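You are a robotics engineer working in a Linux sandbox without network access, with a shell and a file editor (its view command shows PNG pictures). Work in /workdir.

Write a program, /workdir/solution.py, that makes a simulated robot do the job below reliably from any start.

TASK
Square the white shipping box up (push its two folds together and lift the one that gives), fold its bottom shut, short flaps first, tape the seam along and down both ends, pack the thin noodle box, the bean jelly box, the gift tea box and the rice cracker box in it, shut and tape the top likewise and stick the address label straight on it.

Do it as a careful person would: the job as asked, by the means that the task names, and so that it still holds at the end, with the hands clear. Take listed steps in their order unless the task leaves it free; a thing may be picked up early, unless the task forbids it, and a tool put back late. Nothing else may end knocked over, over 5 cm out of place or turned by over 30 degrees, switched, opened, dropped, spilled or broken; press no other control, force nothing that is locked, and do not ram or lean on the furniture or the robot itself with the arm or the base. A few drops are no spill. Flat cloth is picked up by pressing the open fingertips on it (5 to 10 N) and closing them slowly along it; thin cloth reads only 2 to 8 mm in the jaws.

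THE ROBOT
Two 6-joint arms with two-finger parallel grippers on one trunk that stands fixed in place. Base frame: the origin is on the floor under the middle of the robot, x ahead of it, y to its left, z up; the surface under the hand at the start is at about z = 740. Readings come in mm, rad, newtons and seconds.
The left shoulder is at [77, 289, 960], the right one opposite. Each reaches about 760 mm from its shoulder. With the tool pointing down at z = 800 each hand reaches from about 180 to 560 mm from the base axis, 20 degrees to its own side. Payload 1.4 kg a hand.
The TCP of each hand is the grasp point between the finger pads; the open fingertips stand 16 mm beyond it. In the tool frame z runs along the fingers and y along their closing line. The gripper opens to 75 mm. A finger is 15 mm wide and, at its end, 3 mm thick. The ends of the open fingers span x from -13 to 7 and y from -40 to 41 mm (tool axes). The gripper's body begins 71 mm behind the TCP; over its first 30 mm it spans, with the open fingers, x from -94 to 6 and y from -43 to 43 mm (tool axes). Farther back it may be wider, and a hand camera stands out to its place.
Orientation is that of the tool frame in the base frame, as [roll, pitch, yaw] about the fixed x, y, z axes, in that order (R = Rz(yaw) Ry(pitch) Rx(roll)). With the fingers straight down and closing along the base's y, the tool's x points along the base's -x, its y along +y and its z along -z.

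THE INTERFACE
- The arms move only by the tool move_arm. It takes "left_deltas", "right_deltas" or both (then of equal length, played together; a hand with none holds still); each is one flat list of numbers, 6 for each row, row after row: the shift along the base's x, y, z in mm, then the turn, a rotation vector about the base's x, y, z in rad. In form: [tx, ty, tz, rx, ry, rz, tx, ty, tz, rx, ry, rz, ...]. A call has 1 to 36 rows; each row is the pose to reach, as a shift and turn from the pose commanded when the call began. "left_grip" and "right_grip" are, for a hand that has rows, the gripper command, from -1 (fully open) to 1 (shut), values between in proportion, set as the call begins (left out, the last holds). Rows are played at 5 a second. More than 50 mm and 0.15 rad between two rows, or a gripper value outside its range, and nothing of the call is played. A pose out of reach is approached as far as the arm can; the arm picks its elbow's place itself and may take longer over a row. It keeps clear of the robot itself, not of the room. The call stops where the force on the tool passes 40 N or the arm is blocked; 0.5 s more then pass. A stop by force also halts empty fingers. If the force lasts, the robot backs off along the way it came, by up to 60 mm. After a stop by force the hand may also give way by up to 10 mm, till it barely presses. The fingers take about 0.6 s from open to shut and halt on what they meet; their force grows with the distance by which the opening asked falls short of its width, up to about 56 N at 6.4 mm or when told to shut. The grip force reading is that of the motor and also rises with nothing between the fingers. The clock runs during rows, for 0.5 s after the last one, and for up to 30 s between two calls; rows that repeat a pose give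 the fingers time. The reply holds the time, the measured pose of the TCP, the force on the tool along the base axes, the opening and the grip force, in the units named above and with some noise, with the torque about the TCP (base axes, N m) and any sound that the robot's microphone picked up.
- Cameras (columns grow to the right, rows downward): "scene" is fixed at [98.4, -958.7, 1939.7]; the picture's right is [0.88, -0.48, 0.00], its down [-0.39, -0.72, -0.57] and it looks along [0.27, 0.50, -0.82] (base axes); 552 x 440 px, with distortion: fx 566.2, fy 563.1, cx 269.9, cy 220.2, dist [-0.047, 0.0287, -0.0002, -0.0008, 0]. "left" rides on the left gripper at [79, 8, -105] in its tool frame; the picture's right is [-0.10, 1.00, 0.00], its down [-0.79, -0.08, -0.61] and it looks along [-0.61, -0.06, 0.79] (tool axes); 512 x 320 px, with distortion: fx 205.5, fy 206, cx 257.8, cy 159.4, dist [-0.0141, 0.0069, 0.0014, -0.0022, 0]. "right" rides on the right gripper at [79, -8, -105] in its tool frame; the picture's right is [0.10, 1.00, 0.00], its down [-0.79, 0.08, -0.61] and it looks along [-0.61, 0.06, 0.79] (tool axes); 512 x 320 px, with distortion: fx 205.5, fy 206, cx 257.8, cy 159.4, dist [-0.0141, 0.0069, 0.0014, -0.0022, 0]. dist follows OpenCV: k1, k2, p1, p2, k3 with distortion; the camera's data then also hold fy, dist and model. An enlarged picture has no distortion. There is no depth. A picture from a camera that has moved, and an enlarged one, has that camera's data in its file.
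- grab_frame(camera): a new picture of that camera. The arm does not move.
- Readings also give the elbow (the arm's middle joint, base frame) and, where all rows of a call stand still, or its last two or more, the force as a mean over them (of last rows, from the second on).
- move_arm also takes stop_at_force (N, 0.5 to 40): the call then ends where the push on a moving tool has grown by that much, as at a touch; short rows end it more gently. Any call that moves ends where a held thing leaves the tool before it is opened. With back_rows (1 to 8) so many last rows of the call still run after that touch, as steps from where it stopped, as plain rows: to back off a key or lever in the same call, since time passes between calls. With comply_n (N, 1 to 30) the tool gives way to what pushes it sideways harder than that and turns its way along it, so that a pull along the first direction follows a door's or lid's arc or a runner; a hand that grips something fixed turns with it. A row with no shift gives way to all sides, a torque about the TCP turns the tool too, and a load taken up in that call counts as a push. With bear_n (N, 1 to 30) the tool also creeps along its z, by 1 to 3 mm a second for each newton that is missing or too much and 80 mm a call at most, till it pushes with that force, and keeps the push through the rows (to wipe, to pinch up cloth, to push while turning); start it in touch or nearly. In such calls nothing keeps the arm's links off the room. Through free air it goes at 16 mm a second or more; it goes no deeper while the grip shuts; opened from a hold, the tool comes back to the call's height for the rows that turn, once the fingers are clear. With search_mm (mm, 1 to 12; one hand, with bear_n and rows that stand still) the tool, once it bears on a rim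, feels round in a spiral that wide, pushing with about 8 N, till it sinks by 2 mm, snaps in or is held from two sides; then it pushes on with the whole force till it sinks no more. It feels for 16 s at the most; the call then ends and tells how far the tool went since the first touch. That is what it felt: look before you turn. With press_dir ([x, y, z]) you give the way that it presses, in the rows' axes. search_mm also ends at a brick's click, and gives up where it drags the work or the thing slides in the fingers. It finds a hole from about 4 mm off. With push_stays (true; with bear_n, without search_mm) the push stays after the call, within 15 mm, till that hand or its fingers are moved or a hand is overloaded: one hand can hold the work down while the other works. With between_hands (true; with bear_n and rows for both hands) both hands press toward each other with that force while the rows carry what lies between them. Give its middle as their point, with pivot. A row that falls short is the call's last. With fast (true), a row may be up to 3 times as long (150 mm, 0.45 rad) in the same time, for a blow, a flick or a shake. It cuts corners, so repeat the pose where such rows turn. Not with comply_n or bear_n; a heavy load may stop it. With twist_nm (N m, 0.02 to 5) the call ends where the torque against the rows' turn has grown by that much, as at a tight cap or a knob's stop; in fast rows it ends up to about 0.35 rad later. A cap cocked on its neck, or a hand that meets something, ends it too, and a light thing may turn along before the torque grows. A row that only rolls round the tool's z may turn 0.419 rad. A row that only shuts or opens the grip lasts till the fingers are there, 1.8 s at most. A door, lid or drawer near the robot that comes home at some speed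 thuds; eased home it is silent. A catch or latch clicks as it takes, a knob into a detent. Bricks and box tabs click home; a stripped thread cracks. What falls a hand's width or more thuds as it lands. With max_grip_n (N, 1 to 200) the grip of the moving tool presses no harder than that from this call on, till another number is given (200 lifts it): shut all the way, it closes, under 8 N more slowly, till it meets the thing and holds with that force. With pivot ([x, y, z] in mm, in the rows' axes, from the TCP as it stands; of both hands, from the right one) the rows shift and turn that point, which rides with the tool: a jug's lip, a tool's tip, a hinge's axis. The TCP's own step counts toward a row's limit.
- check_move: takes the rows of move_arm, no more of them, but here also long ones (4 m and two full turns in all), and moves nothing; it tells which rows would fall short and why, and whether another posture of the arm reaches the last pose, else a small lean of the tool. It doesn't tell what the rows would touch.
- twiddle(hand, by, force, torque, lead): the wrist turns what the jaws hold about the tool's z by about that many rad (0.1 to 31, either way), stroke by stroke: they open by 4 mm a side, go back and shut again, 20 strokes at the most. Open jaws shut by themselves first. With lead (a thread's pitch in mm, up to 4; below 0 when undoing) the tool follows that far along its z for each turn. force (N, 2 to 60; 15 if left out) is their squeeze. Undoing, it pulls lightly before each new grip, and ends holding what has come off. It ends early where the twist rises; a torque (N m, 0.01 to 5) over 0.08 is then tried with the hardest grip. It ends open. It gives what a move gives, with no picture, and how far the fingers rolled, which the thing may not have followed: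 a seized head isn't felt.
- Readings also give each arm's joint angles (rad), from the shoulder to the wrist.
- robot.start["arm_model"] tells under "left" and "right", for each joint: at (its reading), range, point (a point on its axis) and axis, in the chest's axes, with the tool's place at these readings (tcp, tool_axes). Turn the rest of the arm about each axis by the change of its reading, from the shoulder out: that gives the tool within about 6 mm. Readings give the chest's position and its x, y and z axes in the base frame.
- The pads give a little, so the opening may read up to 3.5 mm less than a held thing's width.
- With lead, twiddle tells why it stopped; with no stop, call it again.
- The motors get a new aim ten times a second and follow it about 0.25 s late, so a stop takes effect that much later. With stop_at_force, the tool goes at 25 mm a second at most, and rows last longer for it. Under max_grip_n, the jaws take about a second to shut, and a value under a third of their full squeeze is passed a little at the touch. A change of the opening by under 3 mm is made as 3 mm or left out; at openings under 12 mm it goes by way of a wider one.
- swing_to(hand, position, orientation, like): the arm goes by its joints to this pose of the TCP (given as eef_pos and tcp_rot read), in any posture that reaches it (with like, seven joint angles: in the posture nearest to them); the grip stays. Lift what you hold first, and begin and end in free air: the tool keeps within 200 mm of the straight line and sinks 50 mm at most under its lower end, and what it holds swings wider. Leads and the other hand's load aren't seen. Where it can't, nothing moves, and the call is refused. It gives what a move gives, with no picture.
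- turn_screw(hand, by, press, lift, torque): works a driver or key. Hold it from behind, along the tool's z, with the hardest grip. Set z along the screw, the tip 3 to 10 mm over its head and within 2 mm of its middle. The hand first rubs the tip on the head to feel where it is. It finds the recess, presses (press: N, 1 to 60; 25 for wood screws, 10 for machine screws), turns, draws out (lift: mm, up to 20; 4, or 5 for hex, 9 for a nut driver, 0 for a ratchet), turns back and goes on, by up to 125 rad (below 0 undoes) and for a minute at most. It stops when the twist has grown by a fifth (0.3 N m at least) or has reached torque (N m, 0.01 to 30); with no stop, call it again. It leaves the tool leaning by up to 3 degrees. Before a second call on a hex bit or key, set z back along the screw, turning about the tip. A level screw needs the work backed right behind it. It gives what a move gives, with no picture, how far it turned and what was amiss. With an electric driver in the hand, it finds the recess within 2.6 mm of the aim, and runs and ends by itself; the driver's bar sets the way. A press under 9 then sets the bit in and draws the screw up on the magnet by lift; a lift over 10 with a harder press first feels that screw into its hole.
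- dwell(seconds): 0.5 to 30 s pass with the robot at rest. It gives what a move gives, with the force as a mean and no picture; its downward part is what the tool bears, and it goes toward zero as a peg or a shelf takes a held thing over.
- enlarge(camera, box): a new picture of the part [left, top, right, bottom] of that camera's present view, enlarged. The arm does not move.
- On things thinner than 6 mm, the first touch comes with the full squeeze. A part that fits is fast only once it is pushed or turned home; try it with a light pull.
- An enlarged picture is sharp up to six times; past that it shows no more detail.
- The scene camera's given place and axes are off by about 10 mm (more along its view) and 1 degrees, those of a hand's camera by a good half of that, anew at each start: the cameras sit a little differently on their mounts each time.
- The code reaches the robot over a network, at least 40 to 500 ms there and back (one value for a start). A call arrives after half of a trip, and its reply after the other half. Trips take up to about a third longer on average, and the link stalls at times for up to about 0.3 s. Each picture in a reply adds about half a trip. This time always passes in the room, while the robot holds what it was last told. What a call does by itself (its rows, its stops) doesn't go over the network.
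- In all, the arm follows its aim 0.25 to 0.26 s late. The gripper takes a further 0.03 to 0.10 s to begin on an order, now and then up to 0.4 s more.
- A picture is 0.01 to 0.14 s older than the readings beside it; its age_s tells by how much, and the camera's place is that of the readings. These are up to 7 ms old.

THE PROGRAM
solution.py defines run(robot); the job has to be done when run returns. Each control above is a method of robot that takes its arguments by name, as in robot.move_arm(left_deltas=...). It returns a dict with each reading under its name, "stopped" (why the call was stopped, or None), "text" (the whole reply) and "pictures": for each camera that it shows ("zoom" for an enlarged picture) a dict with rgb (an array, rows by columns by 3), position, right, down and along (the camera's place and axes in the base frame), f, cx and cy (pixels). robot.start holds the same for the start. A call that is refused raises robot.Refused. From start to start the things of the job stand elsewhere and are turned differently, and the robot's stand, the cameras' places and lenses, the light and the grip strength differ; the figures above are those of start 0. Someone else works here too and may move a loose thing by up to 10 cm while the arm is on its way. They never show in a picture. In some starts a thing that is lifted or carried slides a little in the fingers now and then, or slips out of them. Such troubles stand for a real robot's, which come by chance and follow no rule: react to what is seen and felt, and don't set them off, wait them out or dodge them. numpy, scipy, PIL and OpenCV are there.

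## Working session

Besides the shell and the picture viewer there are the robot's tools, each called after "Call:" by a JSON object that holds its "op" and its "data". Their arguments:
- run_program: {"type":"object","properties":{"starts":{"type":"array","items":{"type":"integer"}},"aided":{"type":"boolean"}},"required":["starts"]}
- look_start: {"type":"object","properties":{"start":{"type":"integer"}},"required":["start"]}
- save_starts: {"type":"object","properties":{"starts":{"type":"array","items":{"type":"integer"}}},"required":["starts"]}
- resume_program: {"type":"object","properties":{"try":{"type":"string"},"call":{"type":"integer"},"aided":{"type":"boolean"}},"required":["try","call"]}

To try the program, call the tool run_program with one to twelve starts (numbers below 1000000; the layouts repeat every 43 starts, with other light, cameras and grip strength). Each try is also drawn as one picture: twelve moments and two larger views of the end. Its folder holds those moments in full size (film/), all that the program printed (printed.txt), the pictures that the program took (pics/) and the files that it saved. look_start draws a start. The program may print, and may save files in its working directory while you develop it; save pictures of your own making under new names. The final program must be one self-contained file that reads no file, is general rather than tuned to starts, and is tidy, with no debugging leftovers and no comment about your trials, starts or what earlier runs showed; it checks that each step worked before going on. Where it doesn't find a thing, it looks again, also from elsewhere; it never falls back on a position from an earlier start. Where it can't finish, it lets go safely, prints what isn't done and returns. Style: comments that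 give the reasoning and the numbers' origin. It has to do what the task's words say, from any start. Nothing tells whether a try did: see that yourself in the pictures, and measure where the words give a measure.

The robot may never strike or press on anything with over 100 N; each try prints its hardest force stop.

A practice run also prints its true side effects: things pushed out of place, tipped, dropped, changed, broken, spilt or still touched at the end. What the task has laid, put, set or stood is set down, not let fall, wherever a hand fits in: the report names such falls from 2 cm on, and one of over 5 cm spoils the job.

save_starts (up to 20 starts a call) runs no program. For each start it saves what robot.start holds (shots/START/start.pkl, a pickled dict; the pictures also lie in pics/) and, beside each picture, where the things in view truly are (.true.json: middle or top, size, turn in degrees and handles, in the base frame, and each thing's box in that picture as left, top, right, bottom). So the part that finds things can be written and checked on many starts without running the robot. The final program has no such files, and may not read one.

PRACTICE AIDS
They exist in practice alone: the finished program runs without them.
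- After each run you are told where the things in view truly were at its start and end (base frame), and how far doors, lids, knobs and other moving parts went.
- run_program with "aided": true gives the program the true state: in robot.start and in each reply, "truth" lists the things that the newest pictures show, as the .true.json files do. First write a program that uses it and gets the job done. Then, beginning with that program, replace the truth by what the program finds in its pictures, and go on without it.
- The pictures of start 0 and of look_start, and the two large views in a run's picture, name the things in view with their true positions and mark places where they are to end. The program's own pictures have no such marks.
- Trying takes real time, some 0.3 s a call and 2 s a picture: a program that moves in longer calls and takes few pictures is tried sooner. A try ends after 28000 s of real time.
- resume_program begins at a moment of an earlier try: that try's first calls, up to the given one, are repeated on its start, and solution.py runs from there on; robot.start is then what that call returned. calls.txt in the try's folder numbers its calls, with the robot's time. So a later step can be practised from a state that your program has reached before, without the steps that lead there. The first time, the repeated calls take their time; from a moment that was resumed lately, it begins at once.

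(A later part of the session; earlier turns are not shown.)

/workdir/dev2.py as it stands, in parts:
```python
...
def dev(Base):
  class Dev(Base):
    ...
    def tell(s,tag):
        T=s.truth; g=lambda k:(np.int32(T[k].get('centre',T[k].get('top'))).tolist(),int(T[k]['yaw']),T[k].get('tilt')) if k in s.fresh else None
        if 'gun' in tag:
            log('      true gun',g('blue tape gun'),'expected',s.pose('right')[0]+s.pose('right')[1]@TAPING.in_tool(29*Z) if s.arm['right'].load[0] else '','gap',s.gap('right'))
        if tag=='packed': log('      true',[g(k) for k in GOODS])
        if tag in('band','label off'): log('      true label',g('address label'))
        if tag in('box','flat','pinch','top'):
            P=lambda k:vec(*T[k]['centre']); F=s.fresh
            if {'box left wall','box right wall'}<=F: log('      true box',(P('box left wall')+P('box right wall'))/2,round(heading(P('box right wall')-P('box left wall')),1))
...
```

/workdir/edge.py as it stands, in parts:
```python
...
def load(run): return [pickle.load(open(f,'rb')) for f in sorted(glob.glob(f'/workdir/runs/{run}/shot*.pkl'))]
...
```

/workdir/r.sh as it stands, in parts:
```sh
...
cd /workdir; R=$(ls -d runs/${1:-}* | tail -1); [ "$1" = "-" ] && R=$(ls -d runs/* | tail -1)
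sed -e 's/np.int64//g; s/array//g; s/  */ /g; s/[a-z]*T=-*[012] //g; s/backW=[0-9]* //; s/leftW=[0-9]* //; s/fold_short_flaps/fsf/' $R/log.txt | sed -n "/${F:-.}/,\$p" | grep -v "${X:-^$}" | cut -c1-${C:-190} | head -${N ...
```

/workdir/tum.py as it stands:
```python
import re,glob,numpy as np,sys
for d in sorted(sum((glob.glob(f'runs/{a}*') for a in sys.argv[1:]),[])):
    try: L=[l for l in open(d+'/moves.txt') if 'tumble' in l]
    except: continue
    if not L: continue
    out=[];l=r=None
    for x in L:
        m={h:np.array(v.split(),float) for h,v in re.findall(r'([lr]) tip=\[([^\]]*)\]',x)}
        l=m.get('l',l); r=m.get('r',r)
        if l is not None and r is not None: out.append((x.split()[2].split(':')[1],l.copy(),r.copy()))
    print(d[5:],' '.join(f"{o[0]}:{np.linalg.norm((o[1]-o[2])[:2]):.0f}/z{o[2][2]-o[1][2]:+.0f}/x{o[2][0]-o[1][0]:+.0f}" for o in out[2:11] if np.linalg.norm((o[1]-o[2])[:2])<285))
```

View /workdir/v/a.png

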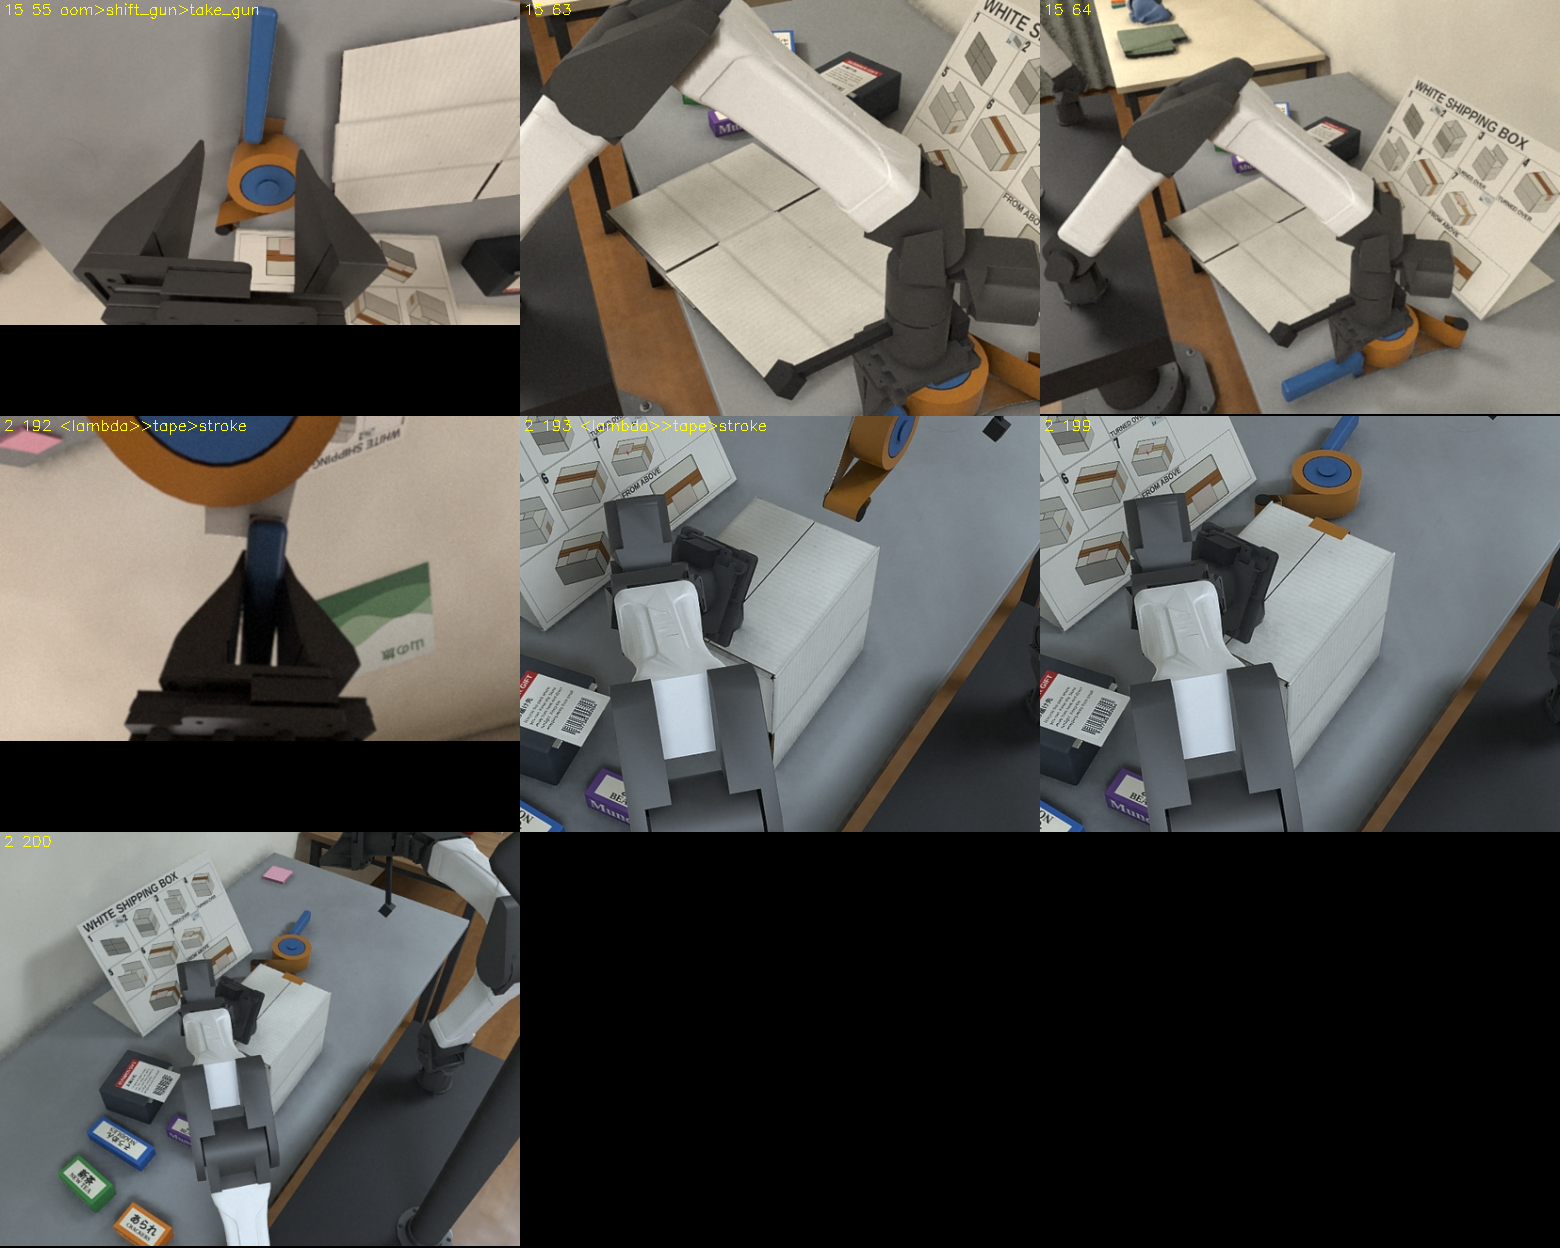

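```bash
cd /workdir; for d in runs/07[23]_start*; do echo -n "${d#runs/} "; grep -aE "take_gun|shift_gun|lay_gun|fetch_gun|stroke|park_gun" $d/moves.txt | grep -a ' r tip' | sed -E 's/.*r tip.* g=([0-9.]+).*/\1/' | awk '$1<60 && $1!=p {if (($1-p)>0.25||(p-$1)>0.25) printf "%s ",$1; p=$1} $1>=60&&p<60{printf "| "; p=$1}'; echo; done; grep -a "true gun" runs/07[0-3]_*/log.txt | sed 's/  */ /g; s/runs.//; s/.log.txt//; s/true gun//'; python3 - <<'E'
import pickle,glob
for r in ('073_start2','073_start15'):
    p=pickle.load(open(sorted(glob.glob(f'/workdir/runs/{r}/shot*.pkl'))[-1],'rb')); print(p['truth']['blue tape gun'],'blue tape gun' in p['fresh'])
E
grep -aE "finger_force" -c runs/073_start15/calls.txt; tail -4 runs/073_start15/calls.txt | cut -c1-200;  sed -n '/== 2/,$p' runs/073_start5/log.txt | grep -av "find the fl\|^   ang.*W=178" | sed 's/  */ /g; s/array//g; s/[a-z]*T=-*[012] //g' | cut -c1-150; python3 tum.py 073
```

```text
072_start1 | 21.8 | 
072_start12 | 21.8 | 21.8 | 21.8 | 
072_start15 | 21.8 | 21.8 22.1 21.8 | 
072_start2 | 21.8 | 21.8 | 
072_start3 | 21.8 | 21.8 | 21.8 | 21.8 | 21.8 
072_start4 | 21.8 | 
072_start5 | 21.9 | 
072_start7 | 21.8 | 
073_start1 | 21.8 | 21.8 | 
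073_start12 | 21.8 | 21.8 | 
073_start15 | 21.8 24.3 0.0 
073_start2 | 21.8 | 21.8 0.0 
073_start3 | 21.8 | 21.8 | 
073_start4 | 21.8 | 21.8 | 
073_start5 | 21.9 | 
073_start7 | 21.8 | 21.8 | 
070_start9:  ([405, -564, 1004], 90, 90) expected [ 402.1 -562.3 1005.5] gap 21.8
070_start9:  ([413, -566, 1004], 91, 90) expected [ 410.7 -564.3 1006.2] gap 21.8
071_start9:  ([402, -564, 919], 89, 90) expected [ 400. -561.8 919.7] gap 21.8
071_start9:  ([414, -566, 917], 96, 90) expected [ 414.6 -564.8 919. ] gap 21.8
072_start1:  ([334, -691, 769], 6, 0) expected gap 63.7
072_start12:  ([298, -695, 769], 5, 0) expected gap 63.4
072_start12:  ([389, -538, 1005], 88, 90) expected [ 398.3 -531.3 1005.2] gap 21.8
072_start12:  ([399, -538, 1005], 91, 90) expected [ 409.3 -532.1 1006. ] gap 21.8
072_start15:  ([298, -697, 769], 5, 0) expected gap 64.0
072_start15:  ([393, -539, 1004], 89, 90) expected [ 402.5 -533.3 1005.6] gap 21.8
072_start2:  ([321, -689, 769], 6, 0) expected gap 64.0
072_start2:  ([414, -531, 1005], 91, 90) expected [ 403.6 -533.9 1005.8] gap 21.8
072_start3:  ([321, -696, 769], 6, 0) expected gap 64.0
072_start3:  ([418, -538, 1006], 90, 90) expected [ 408.9 -535.1 1006. ] gap 21.8
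072_start3:  ([421, -535, 1006], 92, 90) expected [ 412.3 -532.2 1007.1] gap 21.8
072_start3:  ([407, -534, 922], 88, 90) expected [ 395. -531.4 922.6] gap 21.8
072_start4:  ([315, -744, 769], 3, 0) expected gap 64.2
072_start5:  ([340, -716, 769], 10, 0) expected gap 63.6
072_start7:  ([270, -729, 769], 3, 0) expected gap 63.4
073_start1:  ([334, -691, 769], 6, 0) expected gap 63.7
073_start1:  ([423, -535, 1004], 91, 90) expected [ 404.4 -536.7 1005.8] gap 21.8
073_start12:  ([298, -695, 769], 5, 0) expected gap 63.4
073_start12:  ([398, -533, 1005], 90, 90) expected [ 408. -526.7 1004.8] gap 21.8
073_start2:  ([320, -690, 769], 6, 0) expected gap 64.0
073_start2:  ([416, -527, 1005], 92, 90) expected [ 405.6 -528.4 1005.7] gap 21.8
073_start3:  ([321, -695, 769], 6, 0) expected gap 64.0
073_start3:  ([419, -532, 1005], 91, 90) expected [ 408.4 -530.1 1004.3] gap 21.8
073_start4:  ([317, -745, 769], 2, 0) expected gap 64.2
073_start4:  ([440, -576, 1005], 92, 90) expected [ 420.3 -576.5 1005.9] gap 21.8
073_start5:  ([338, -715, 769], 10, 0) expected gap 63.6
073_start7:  ([272, -729, 769], 4, 0) expected gap 63.4
073_start7:  ([393, -564, 1003], 92, 90) expected [ 410.8 -561.4 1005.6] gap 21.8
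{'name': 'blue tape gun', 'centre': [414.0, -457.0, 1056.0], 'size': [307.0, 125.0, 58.0], 'yaw': 93.0, 'tilt': 90, 'foot_top_z': [891.0, 1221.0], 'handles': [[416.0, -483.0, 1147.0]]} False
{'name': 'blue tape gun', 'centre': [446.0, -502.0, 769.0], 'size': [307.0, 125.0, 58.0], 'yaw': 3.0, 'tilt': 0, 'foot_top_z': [740.0, 798.0], 'handles': [[354.0, -525.0, 769.0]]} True
0
61 127.3 s move_arm
62 128.5 s move_arm
63 128.7 s enlarge
64 128.9 s grab_frame
== 2 squaring the box
[73 154s] MOVED [('rice cracker box', ([438.2, 200.7, 93.1]), ([432. , 202.3, 92.1]))]
[73 154s] flat [ 445.9 -211.2 -91.3] [ 433. -255. -90.]
[74 154s] two 1 175
[80 171s] flat [ 442.8 -246.6 -90.8] [ 433. -255. -90.]
[87 184s] crease 749.48 2 -0.11
[91 196s] span 404.54 15.43
 ang backB=0 backW=149 leftB=0 leftW=31 rightB=-0 rightW=31 ('box', [429.0, -240.0, 742.0], -91.0, 0)
[97 216s] over
 ang backB=0 backW=45 frontB=0 leftW=135 rightB=-0 rightW=135 ('box', [429.0, -242.0, 742.0], -91.0, 0)
## checkpoint s2 call 101 t 226.3
== 3 standing it up
[101 226s] box
 ang backB=0 backW=87 rightB=-0 rightW=93 ('box', [429.0, -242.0, 742.0], -91.0, 0)
[104 226s] find the carton (([ 443.4, -243.3, -91.2, -3. ]), 210, 401, 50)
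[111 241s] pinch
 ang backW=92 frontB=0 leftB=0 leftW=88 rightB=-0 rightW=88 ('box', [430.0, -240.0, 742.0], -91.0, 0)
 true box [ 430. -242. 829.] -90.9
[113 247s] top
 ang backB=0 backW=132 frontB=0 leftB=0 leftW=48 rightB=-0 rightW=48 ('box', [387.0, -221.0, 822.0], -90.0, 30)
 true box [ 402.5 -244.5 904.5] -90.3
[118 256s] box
 ang backB=0 backW=102 rightB=-0 rightW=78 ('box', [417.0, -217.0, 742.0], -92.0, 0)
[121 256s] find the carton (([ 431. , -217.1, -93.3, 11.9]), 174, 395, 16)
[130 291s] over
 ang backB=0 backW=45 frontB=0 leftW=135 rightB=-0 rightW=135 ('box', [415.0, -217.0, 742.0], -90.0, 0)
[134 301s] box
 ang backB=0 backW=86 rightB=-0 rightW=94 ('box', [415.0, -217.0, 742.0], -90.0, 0)
[137 301s] find the carton (([ 428.9, -217.7, -90.7, -3. ]), 202, 399, 46)
[143 315s] pinch
 ang backB=0 backW=93 frontB=0 leftB=2 leftW=87 rightB=-0 rightW=87 ('box', [415.0, -212.0, 742.0], -90.0, 0)
 true box [ 414.5 -217. 829. ] -90.2
[145 321s] top
 ang backB=0 backW=133 frontB=0 leftB=2 leftW=47 rightB=-0 rightW=47 ('box', [388.0, -218.0, 820.0], -90.0, 29)
 true box [ 402.5 -243.5 901.5] -90.3
[150 330s] box
 ang backB=0 backW=111 rightB=0 rightW=69 ('box', [416.0, -191.0, 742.0], -94.0, 0)
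[153 330s] find the carton (([ 429.2, -192. , -94.4, 20.2]), 168, 393, 18)
FAILED standing it up Trouble('the right hand cannot reach [ 278. -353. 1007.] (-0.02, [-0.41, 0.08, 1.69, 1.56, 1.24, -0.36])') stand_up:294 square_a
[153 330s] end
 ang backB=0 backW=111 rightB=0 rightW=69 ('box', [416.0, -191.0, 742.0], -94.0, 0)
073_start1 350:273/z+0/x-4 350:274/z+2/x-1 350:275/z+2/x-3 351:249/z-0/x-1 352:244/z-1/x-3 354:243/z+3/x+2 356:243/z+1/x+2
073_start12 350:277/z+2/x-4 350:274/z+2/x-5 350:275/z+1/x-4 351:252/z+1/x-1 352:247/z+1/x-3 354:245/z+3/x-1 356:246/z+1/x-2
073_start2 350:274/z+1/x+1 350:273/z+0/x+2 350:275/z+2/x+5 351:252/z+0/x+7 352:246/z+0/x+5 354:246/z+8/x+3 356:246/z+1/x+3
073_start3 350:276/z+3/x+2 350:273/z+3/x+1 350:276/z+3/x+3 351:249/z+2/x+5 352:244/z+0/x-0 354:244/z+4/x-2 356:244/z+1/x-1
073_start4 350:276/z+2/x-2 351:251/z-2/x-2 352:245/z-2/x-4 354:186/z-2/x-6 356:190/z-5/x-3 349:276/z+1/x-25
073_start5 350:274/z-0/x-7 350:276/z+4/x-5 350:277/z+4/x-6 351:249/z-1/x-6 352:243/z-0/x-5 354:189/z-4/x-7 356:188/z-13/x-7
073_start7 350:274/z+1/x+2 350:276/z+3/x+3 350:275/z+3/x+3 351:249/z-1/x+2 352:244/z-0/x+3 354:243/z+3/x+3 356:243/z-0/x+1
```

```bash
cd /workdir && ls && wc -l src/*.py && cat src/core.py
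```

```text
__pycache__
cal0.pkl
cal1.pkl
cal7.pkl
calib.py
calib2.py
calib3.py
col.py
core_old.py
core_v1.py
d.sh
design.py
design2.py
dev.py
dev2.py
dry.py
dry2.py
dv.py
ed.py
edge.py
gr2.py
gun.py
gunreach.py
job.py
job2.py
kin.py
label_try.py
layouts.py
lg.sh
mkcal.py
mont.py
off.py
ofl.py
pack.py
pick.py
pics
r.sh
reach.py
rect.py
runs
shots
shut.py
solution.py
src
src_072
st.py
start0
surv.py
t1.py
t2.py
t3.py
t4.py
t5.py
t6.py
t7.py
t8.py
top.py
tum.py
v
  373 src/core.py
  360 src/steps1.py
  305 src/steps2.py
  247 src/steps3.py
  146 src/survey.py
  351 src/vision.py
 1782 total
import numpy as np
import cv2
from scipy.ndimage import gaussian_filter, map_coordinates
from scipy.optimize import least_squares
from scipy.spatial.transform import Rotation

HANDS = ('left', 'right')
X, Y, Z = np.eye(3)
TABLE = 740.0
TIP = 16.0                      # the fingertips stand this far beyond the TCP


class Trouble(Exception):
    """A step did not work and cannot be mended."""


def vec(*a):
    return np.array(a, float)


def unit(v):
    v = np.asarray(v, float)
    return v / np.linalg.norm(v)


def cross(a, b):
    return np.array([a[1] * b[2] - a[2] * b[1], a[2] * b[0] - a[0] * b[2], a[0] * b[1] - a[1] * b[0]])


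def sind(a):
    return np.sin(np.radians(a))


def cosd(a):
    return np.cos(np.radians(a))


def wrap(a, period=360.0):
    return (a + period / 2) % period - period / 2


def heading(v):
    return float(np.degrees(np.arctan2(v[1], v[0])))


def rot(axis, angle):
    """Rotation matrix about a unit axis, angle in rad."""
    x, y, z = axis
    c, s = np.cos(angle), np.sin(angle)
    k = 1 - c
    return np.array([[c + x * x * k, x * y * k - z * s, x * z * k + y * s],
                     [y * x * k + z * s, c + y * y * k, y * z * k - x * s],
                     [z * x * k - y * s, z * y * k + x * s, c + z * z * k]])


def turn(axis, degrees):
    return rot(axis, np.radians(degrees))


def expm(v):
    n = np.linalg.norm(v)
    return np.eye(3) if n < 1e-12 else rot(np.asarray(v) / n, n)


def logm(R):
    v = vec(R[2, 1] - R[1, 2], R[0, 2] - R[2, 0], R[1, 0] - R[0, 1]) / 2
    s, c = np.linalg.norm(v), (np.trace(R) - 1) / 2
    if c < -0.9:
        return Rotation.from_matrix(R).as_rotvec()
    return v if s < 1e-9 else v * np.arctan2(s, c) / s


def tool(z, x=None, y=None):
    """Tool orientation with the fingers along z and its x (or y) as near to the given one as can be."""
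    z = unit(z)
    x = cross(y, z) if x is None else np.asarray(x, float)
    x = unit(x - z * (x @ z))
    return np.c_[x, cross(z, x), z]


def by_tip(p, R):
    """TCP pose that puts the fingertips at p."""
    return np.asarray(p, float) - TIP * R[:, 2], R


def between(a, b, s):
    return a[0] + (b[0] - a[0]) * s, expm(s * logm(b[1] @ a[1].T)) @ a[1]


def beads(a, b, radius, step=12):
    """Balls (x, y, z, radius) in a row from a to b."""
    n = max(1, int(np.linalg.norm(np.subtract(b, a)) / step))
    return [(*p, radius) for p in np.linspace(a, b, n + 1)]


# ---------------------------------------------------------------- the arms

# The hand as balls in tool axes, measured in pictures of it: one finger with its pad at y = 0, and the rest.
FINGER = np.array([ball for z, back, thick in ((14, -5, 3), (5, -13, 6), (-8, -22, 11), (-22, -33, 15), (-36, -50, 20),
                                               (-50, -93, 25), (-62, -93, 25))
                   for y in {1.5, thick - 1.5} for ball in beads((back, y, z), (4, y, z), 1.5)])
PALM = np.array([ball for y in (-33, -11, 11, 33) for ball in beads((-88, y, -76), (-2, y, -76), 9)])
MOTOR = np.array(beads((-44, 0, -105), (-44, 0, -172), 29))
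STALK = np.array(beads((-10, 0, -120), (75, 0, -120), 5) + [(84, 0, -120, 17)])
WRIST = vec(-44, 0, -166)                               # where the last two joints' axes meet


def hand_parts(pose, gap):
    finger = FINGER + [0, gap / 2, 0, 0]
    return [np.c_[pose[0] + part[:, :3] @ pose[1].T, part[:, 3]] for part in (finger, finger * [1, -1, 1, 1], PALM, MOTOR, STALK)]


class Arm:
    """Kinematics of one arm: as the motors read it, and as it truly stands."""
    JOINTS = [0, 1, 3, 4, 5, 6]                         # the third reading is a fixed dummy
    MASS = (1.24, 0.85, 0.46, 0.35, 0.7)                # kg, upper arm to gripper: rough, they only scale the sag
    SAG = np.radians([0, 0.045, 0.03, 0.42, 0.7, 0])    # rad per N m of gravity, measured with the hand cameras

    STIFF = vec(80, 80, 80, 12, 12, 12)                 # N m per rad by which a joint lags its command

    def __init__(self, model, chest):
        self.at = np.array(model['at'])[self.JOINTS]
        self.range = np.array(model['range'])[self.JOINTS]
        self.range[2, 0] = 0.36                         # the elbow, 1 mm short of the full stretch
        self.point = np.array(model['point'])[self.JOINTS] + chest
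        self.axis = np.array([unit(a) for a in np.array(model['axis'])[self.JOINTS]])
        self.tcp = np.array(model['tcp']) + chest
        self.axes = Rotation.from_matrix(np.array(model['tool_axes']).T).as_matrix()
        self.base = self.point[0]
        # Joint zeros (6, rad), tilt (2, rad) and shift (3, mm) of the foot, shift (3, mm) and turn (3, rad) of the camera.
        self.error = np.zeros(17)
        self.load = (0.0, np.zeros(3))                  # weight (N) and centre (tool axes) of what the hand holds
        self.works_at = TIP * Z                         # the point (tool axes) with which the hand pushes

    def chain(self, q):
        """TCP, tool axes, and each joint's point and axis for these joint angles."""
        R, t, points, axes = np.eye(3), np.zeros(3), [], []
        for p, a, d in zip(self.point, self.axis, q - self.at):
            points.append(R @ p + t)
            axes.append(R @ a)
            step = rot(a, d)
            t = t + R @ (p - step @ p)
            R = R @ step
        return R @ self.tcp + t, R @ self.axes, np.array(points), np.array(axes)

    def sag(self, q):
        p, R, points, axes = self.chain(q)
        centres = np.vstack([(points[1:5] + points[2:6]) / 2, p + R @ vec(-40, 0, -100)])
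        out = np.zeros(6)
        for i in range(1, 5):
            moment = (centres[i - 1:] - points[i]).T @ self.MASS[i - 1:]
            moment += (p + R @ self.load[1] - points[i]) * self.load[0] / 9.81
            out[i] = self.SAG[i] * (axes[i] @ cross(moment, -Z)) * 9.81e-3
        return out

    def command(self, q, push):
        """The pose to command so that the soft joints stand at q while they bear the load and push with this force."""
        p, R, points, axes = self.chain(q)
        torque = (np.cross(axes, p + R @ self.works_at - points) @ push
                  + np.cross(axes, p + R @ self.load[1] - points) @ Z * self.load[0]) / 1000
        return self.chain(np.clip(q + torque / self.STIFF, self.range[:, 0] + 0.004, self.range[:, 1] - 0.004))[:2]

    def foot(self, error):
        R = expm(vec(error[6], error[7], 0))
        return self.base - R @ self.base + error[8:11], R

    def true_pose(self, q, error=None, sag=None):
        error = self.error if error is None else error
        p, R = self.chain(q + error[:6] + (self.sag(q) if sag is None else sag))[:2]
        t, F = self.foot(error)
        return F @ p + t, F @ R

    def parts(self, q, gap):
        """The hand's parts, the wrist, the forearm and the upper arm as they truly stand, each as balls."""
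        p, R, points, axes = self.chain(q + self.error[:6] + self.sag(q))
        wrist = p + R @ WRIST
        out = axes[4] * np.sign(axes[4] @ (points[4] - wrist))
        links = [beads(wrist + 25 * out, wrist + 52 * out, 32) + beads(wrist + 45 * out, points[3], 35),
                 beads(points[3], points[2], 38, 25), beads(points[2], points[1], 42, 25)]
        t, F = self.foot(self.error)
        return [np.c_[part[:, :3] @ F.T + t, part[:, 3]] for part in hand_parts((p, R), gap) + [np.array(k) for k in links]]

    def off_plate(self, q, gap):
        """How far the hand and the forearm stay from the plate that carries the arms."""
        x, y, z, radius = np.vstack(self.parts(q, gap)[:7]).T
        return (np.maximum.reduce([x - 170, np.abs(y) - 440, z - 890]) - radius).min()

    def solve(self, pose, q, steps=40):
        """Joint angles for a pose as the motors would read it, and by how much they miss it (mm)."""
        q = np.array(q, float)
        for _ in range(steps):
            p, R, points, axes = self.chain(q)
            miss = np.r_[pose[0] - p, 200 * logm(pose[1] @ R.T)]        # a rad counts as 200 mm, the hand's length
            if miss @ miss < 0.01:
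                break
            J = np.vstack([np.cross(axes, p - points).T, 200 * axes.T])
            step = np.linalg.solve(J.T @ J + 30 * np.eye(6), J.T @ miss)
            if q[2] + step[2] < self.range[2, 0]:                       # stretched out: the other joints do their best
                J[:, 2] = 0
                step = np.linalg.solve(J.T @ J + 30 * np.eye(6), J.T @ miss)
                step[2] = self.range[2, 0] - q[2]
            step *= min(1.0, 0.5 / np.abs(step).max())
            new = np.clip(q + step, self.range[:, 0] - 0.3, self.range[:, 1] + 0.3)
            if np.abs(new - q).max() < 1e-4:
                break
            q = new
        return q, float(np.linalg.norm(miss))

    def readings_for(self, pose, q):
        """Joint readings at which the tool truly has this pose, and the room left (rad; below 0: out of reach)."""
        t, F = self.foot(self.error)
        true, miss = self.solve((F.T @ (pose[0] - t), F.T @ pose[1]), q + self.error[:6])
        q = true - self.error[:6] - self.sag(true)
        room = min((q - self.range[:, 0]).min(), (self.range[:, 1] - q).min())
        return q, room if miss < 1 else min(room, -miss / 200)

    def posture(self, pose):
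        """As readings_for, starting from an elbow-up posture that faces the pose."""
        wrist = pose[0] + pose[1] @ WRIST
        swing = np.radians(heading(wrist - self.base)) * self.axis[0, 2]
        return self.readings_for(pose, vec(swing, 0.5, 1.3, 0.7, 1.57, 0))


class Robot:
    """Moves the hands in true coordinates, and keeps track of what they were told."""

    def __init__(self, robot):
        self.robot = robot
        self.now = dict(robot.start)
        self.arm = {h: Arm(robot.start['arm_model'][h], np.array(robot.start['chest position'])) for h in HANDS}
        self.aim = {h: self.joints(h) for h in HANDS}            # commanded joint angles
        self.told = {h: self.read_pose(h) for h in HANDS}        # commanded pose, in the motors' terms
        self.push = {h: np.zeros(3) for h in HANDS}              # commanded push

    def call(self, name, **args):
        try:
            reply = getattr(self.robot, name)(**args)
        except self.robot.Refused as refusal:
            raise Trouble(str(refusal)) from None
        self.now.update(reply)
        return reply

    def joints(self, h):
        return np.array(self.now[h + '_joint angles'])[Arm.JOINTS]

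    def read_pose(self, h):
        return np.array(self.now[h + '_eef_pos']), Rotation.from_euler('xyz', self.now[h + '_tcp_rot']).as_matrix()

    def pose(self, h):
        """Where the TCP truly is."""
        return self.arm[h].true_pose(self.joints(h))

    def goal(self, h):
        """Where the TCP would truly be if it followed its command."""
        return self.arm[h].true_pose(self.aim[h])

    def tip(self, h):
        p, R = self.pose(h)
        return p + TIP * R[:, 2]

    def gap(self, h):
        return self.now[h + '_finger_gap']

    def force(self, h):
        return np.array(self.now[h + '_ft_force'])

    def play(self, tracks, grip=None, **options):
        """Plays rows of (joint readings, push)."""
        poses = {h: [self.told[h]] for h in tracks}
        for k in range(max(len(t) for t in tracks.values())):
            step = {h: (poses[h][-1], self.arm[h].command(*t[min(k, len(t) - 1)])) for h, t in tracks.items()}
            parts = 1 + int(max(max(np.linalg.norm(a[0] - b[0]) / 48, np.linalg.norm(logm(a[1] @ b[1].T)) / 0.145)
                                for a, b in step.values()))         # a row may be 50 mm and 0.15 rad long
            for h, (a, b) in step.items():
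                poses[h] += [between(a, b, (i + 1) / parts) for i in range(parts)]
        for first in range(1, len(next(iter(poses.values()))), 36):
            args = dict(options)
            for h in poses:
                p0, R0 = self.told[h]
                args[h + '_deltas'] = [float(x) for p, R in poses[h][first:first + 36] for x in np.r_[p - p0, logm(R @ R0.T)]]
                if grip and h in grip and first == 1:
                    args[h + '_grip'] = float(grip[h])
            reply = self.call('move_arm', **args)
            self.told.update({h: poses[h][first:first + 36][-1] for h in poses})
            short = [line for line in reply['text'].split('\n') if 'out of reach' in line]
            if reply['stopped'] or short:
                for h in poses:
                    self.aim[h], self.push[h], self.told[h] = self.joints(h), np.zeros(3), self.read_pose(h)
                raise Trouble(reply['stopped'] or short[0])
        for h, t in tracks.items():
            self.aim[h], self.push[h] = t[-1]

    def reach(self, h, pose, q):
        q, room = self.arm[h].readings_for(pose, q)
        if room < -0.06:
            raise Trouble(f'the {h} hand cannot reach {np.round(pose[0])} ({room:.2f}, {np.round(q, 2).tolist()})')
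        return np.clip(q, self.arm[h].range[:, 0] + 0.004, self.arm[h].range[:, 1] - 0.004)

    def room(self, h, poses, gap=0.0):
        """The least room (rad) that the joints have along these poses; 50 mm to the robot's plate count as a rad."""
        arm, q, least = self.arm[h], None, 1.0
        for pose in poses:
            q, room = arm.posture(pose) if q is None else arm.readings_for(pose, q)
            least = min(least, room, arm.off_plate(q, gap) / 50)
            if least < -0.3:
                break
        return least

    def choose(self, h, way, options, enough=0.15):
        """The first of the options for which the poses way(*option) are well in reach, else the one nearest to it."""
        best = None
        for option in options:
            room = self.room(h, way(*option))
            if room >= enough:
                return option
            if best is None or room > best[0]:
                best = room, option
        return best[1]

    def move(self, left=None, right=None, speed=150, spin=0.6, hold=0, grip=None, **options):
        """Straight lines through poses (place, axes and, if given, a push in N), both hands in step.

        speed is in mm/s and spin in rad/s; a push changes by 12 N a second at most."""
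        ways = {h: w if isinstance(w, list) else [w] for h, w in zip(HANDS, (left, right)) if w is not None}
        legs = max(len(w) for w in ways.values())
        for h, w in ways.items():
            w = [(*pose, np.zeros(3))[:3] for pose in w]
            ways[h] = [(*self.goal(h), self.push[h])] + w + [w[-1]] * (legs - len(w))
        tracks = {h: [(self.aim[h], self.push[h])] for h in ways}
        for k in range(legs):
            time = max(max(np.linalg.norm(w[k + 1][0] - w[k][0]) / speed + np.linalg.norm(w[k + 1][2] - w[k][2]) / 12,
                           np.linalg.norm(logm(w[k + 1][1] @ w[k][1].T)) / spin) for w in ways.values())
            n = max(1, int(np.ceil(time * 5 - 0.05)))               # five rows a second
            for h, w in ways.items():
                for s in np.arange(1, n + 1) / n:
                    q = self.reach(h, between(w[k], w[k + 1], s), tracks[h][-1][0])
                    tracks[h].append((q, w[k][2] + (w[k + 1][2] - w[k][2]) * s))
        self.play({h: t[1:] + t[-1:] * hold for h, t in tracks.items()}, grip, **options)

    def swing(self, left=None, right=None, speed=220, spin=0.7, hold=0, grip=None):
        """Goes to a pose, or to joint angles, by the joints, which gets round the wrist's limits."""
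        tracks = {}
        for h, pose in zip(HANDS, (left, right)):
            if pose is None:
                continue
            arm, start, n = self.arm[h], self.aim[h], 4
            end, room = arm.posture(pose) if isinstance(pose, tuple) else (pose, 0)
            if room < 0:
                raise Trouble(f'the {h} hand cannot reach {np.round(pose[0])} ({room:.2f}, {np.round(end, 2).tolist()})')
            while True:
                rows = [arm.chain(start + (end - start) * i / n)[:2] for i in range(n + 1)]
                load = 5 * max(max(np.linalg.norm(a[0] - b[0]) / speed, np.linalg.norm(logm(a[1] @ b[1].T)) / spin)
                               for a, b in zip(rows, rows[1:]))
                if load <= 1:
                    break
                n = int(n * load) + 1
            tracks[h] = [(start + (end - start) * min(1, (i + 1) / n), np.zeros(3)) for i in range(n + hold)]
        self.play(tracks, grip)

    def settle(self, left=None, right=None, within=1.2, tries=3):
        """In free air: makes up for the joints' friction, which leaves the tool some mm short of its command."""
        want = {h: self.reach(h, p, self.aim[h]) for h, p in zip(HANDS, (left, right)) if p is not None}
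        for _ in range(tries):
            miss = {h: np.linalg.norm(self.arm[h].true_pose(q)[0] - self.pose(h)[0]) for h, q in want.items()}
            if max(miss.values()) > 22:                             # far more than friction and a load explain
                raise Trouble('something is in the way of a hand')
            tracks = {h: [(self.aim[h] + np.clip(q - self.joints(h), -0.03, 0.03), np.zeros(3))] for h, q in want.items() if miss[h] > within}
            if not tracks:
                break
            self.play(tracks)

    def grip(self, h, value, rows=4, **options):
        self.play({h: [(self.aim[h], self.push[h])] * rows}, {h: value}, **options)
```

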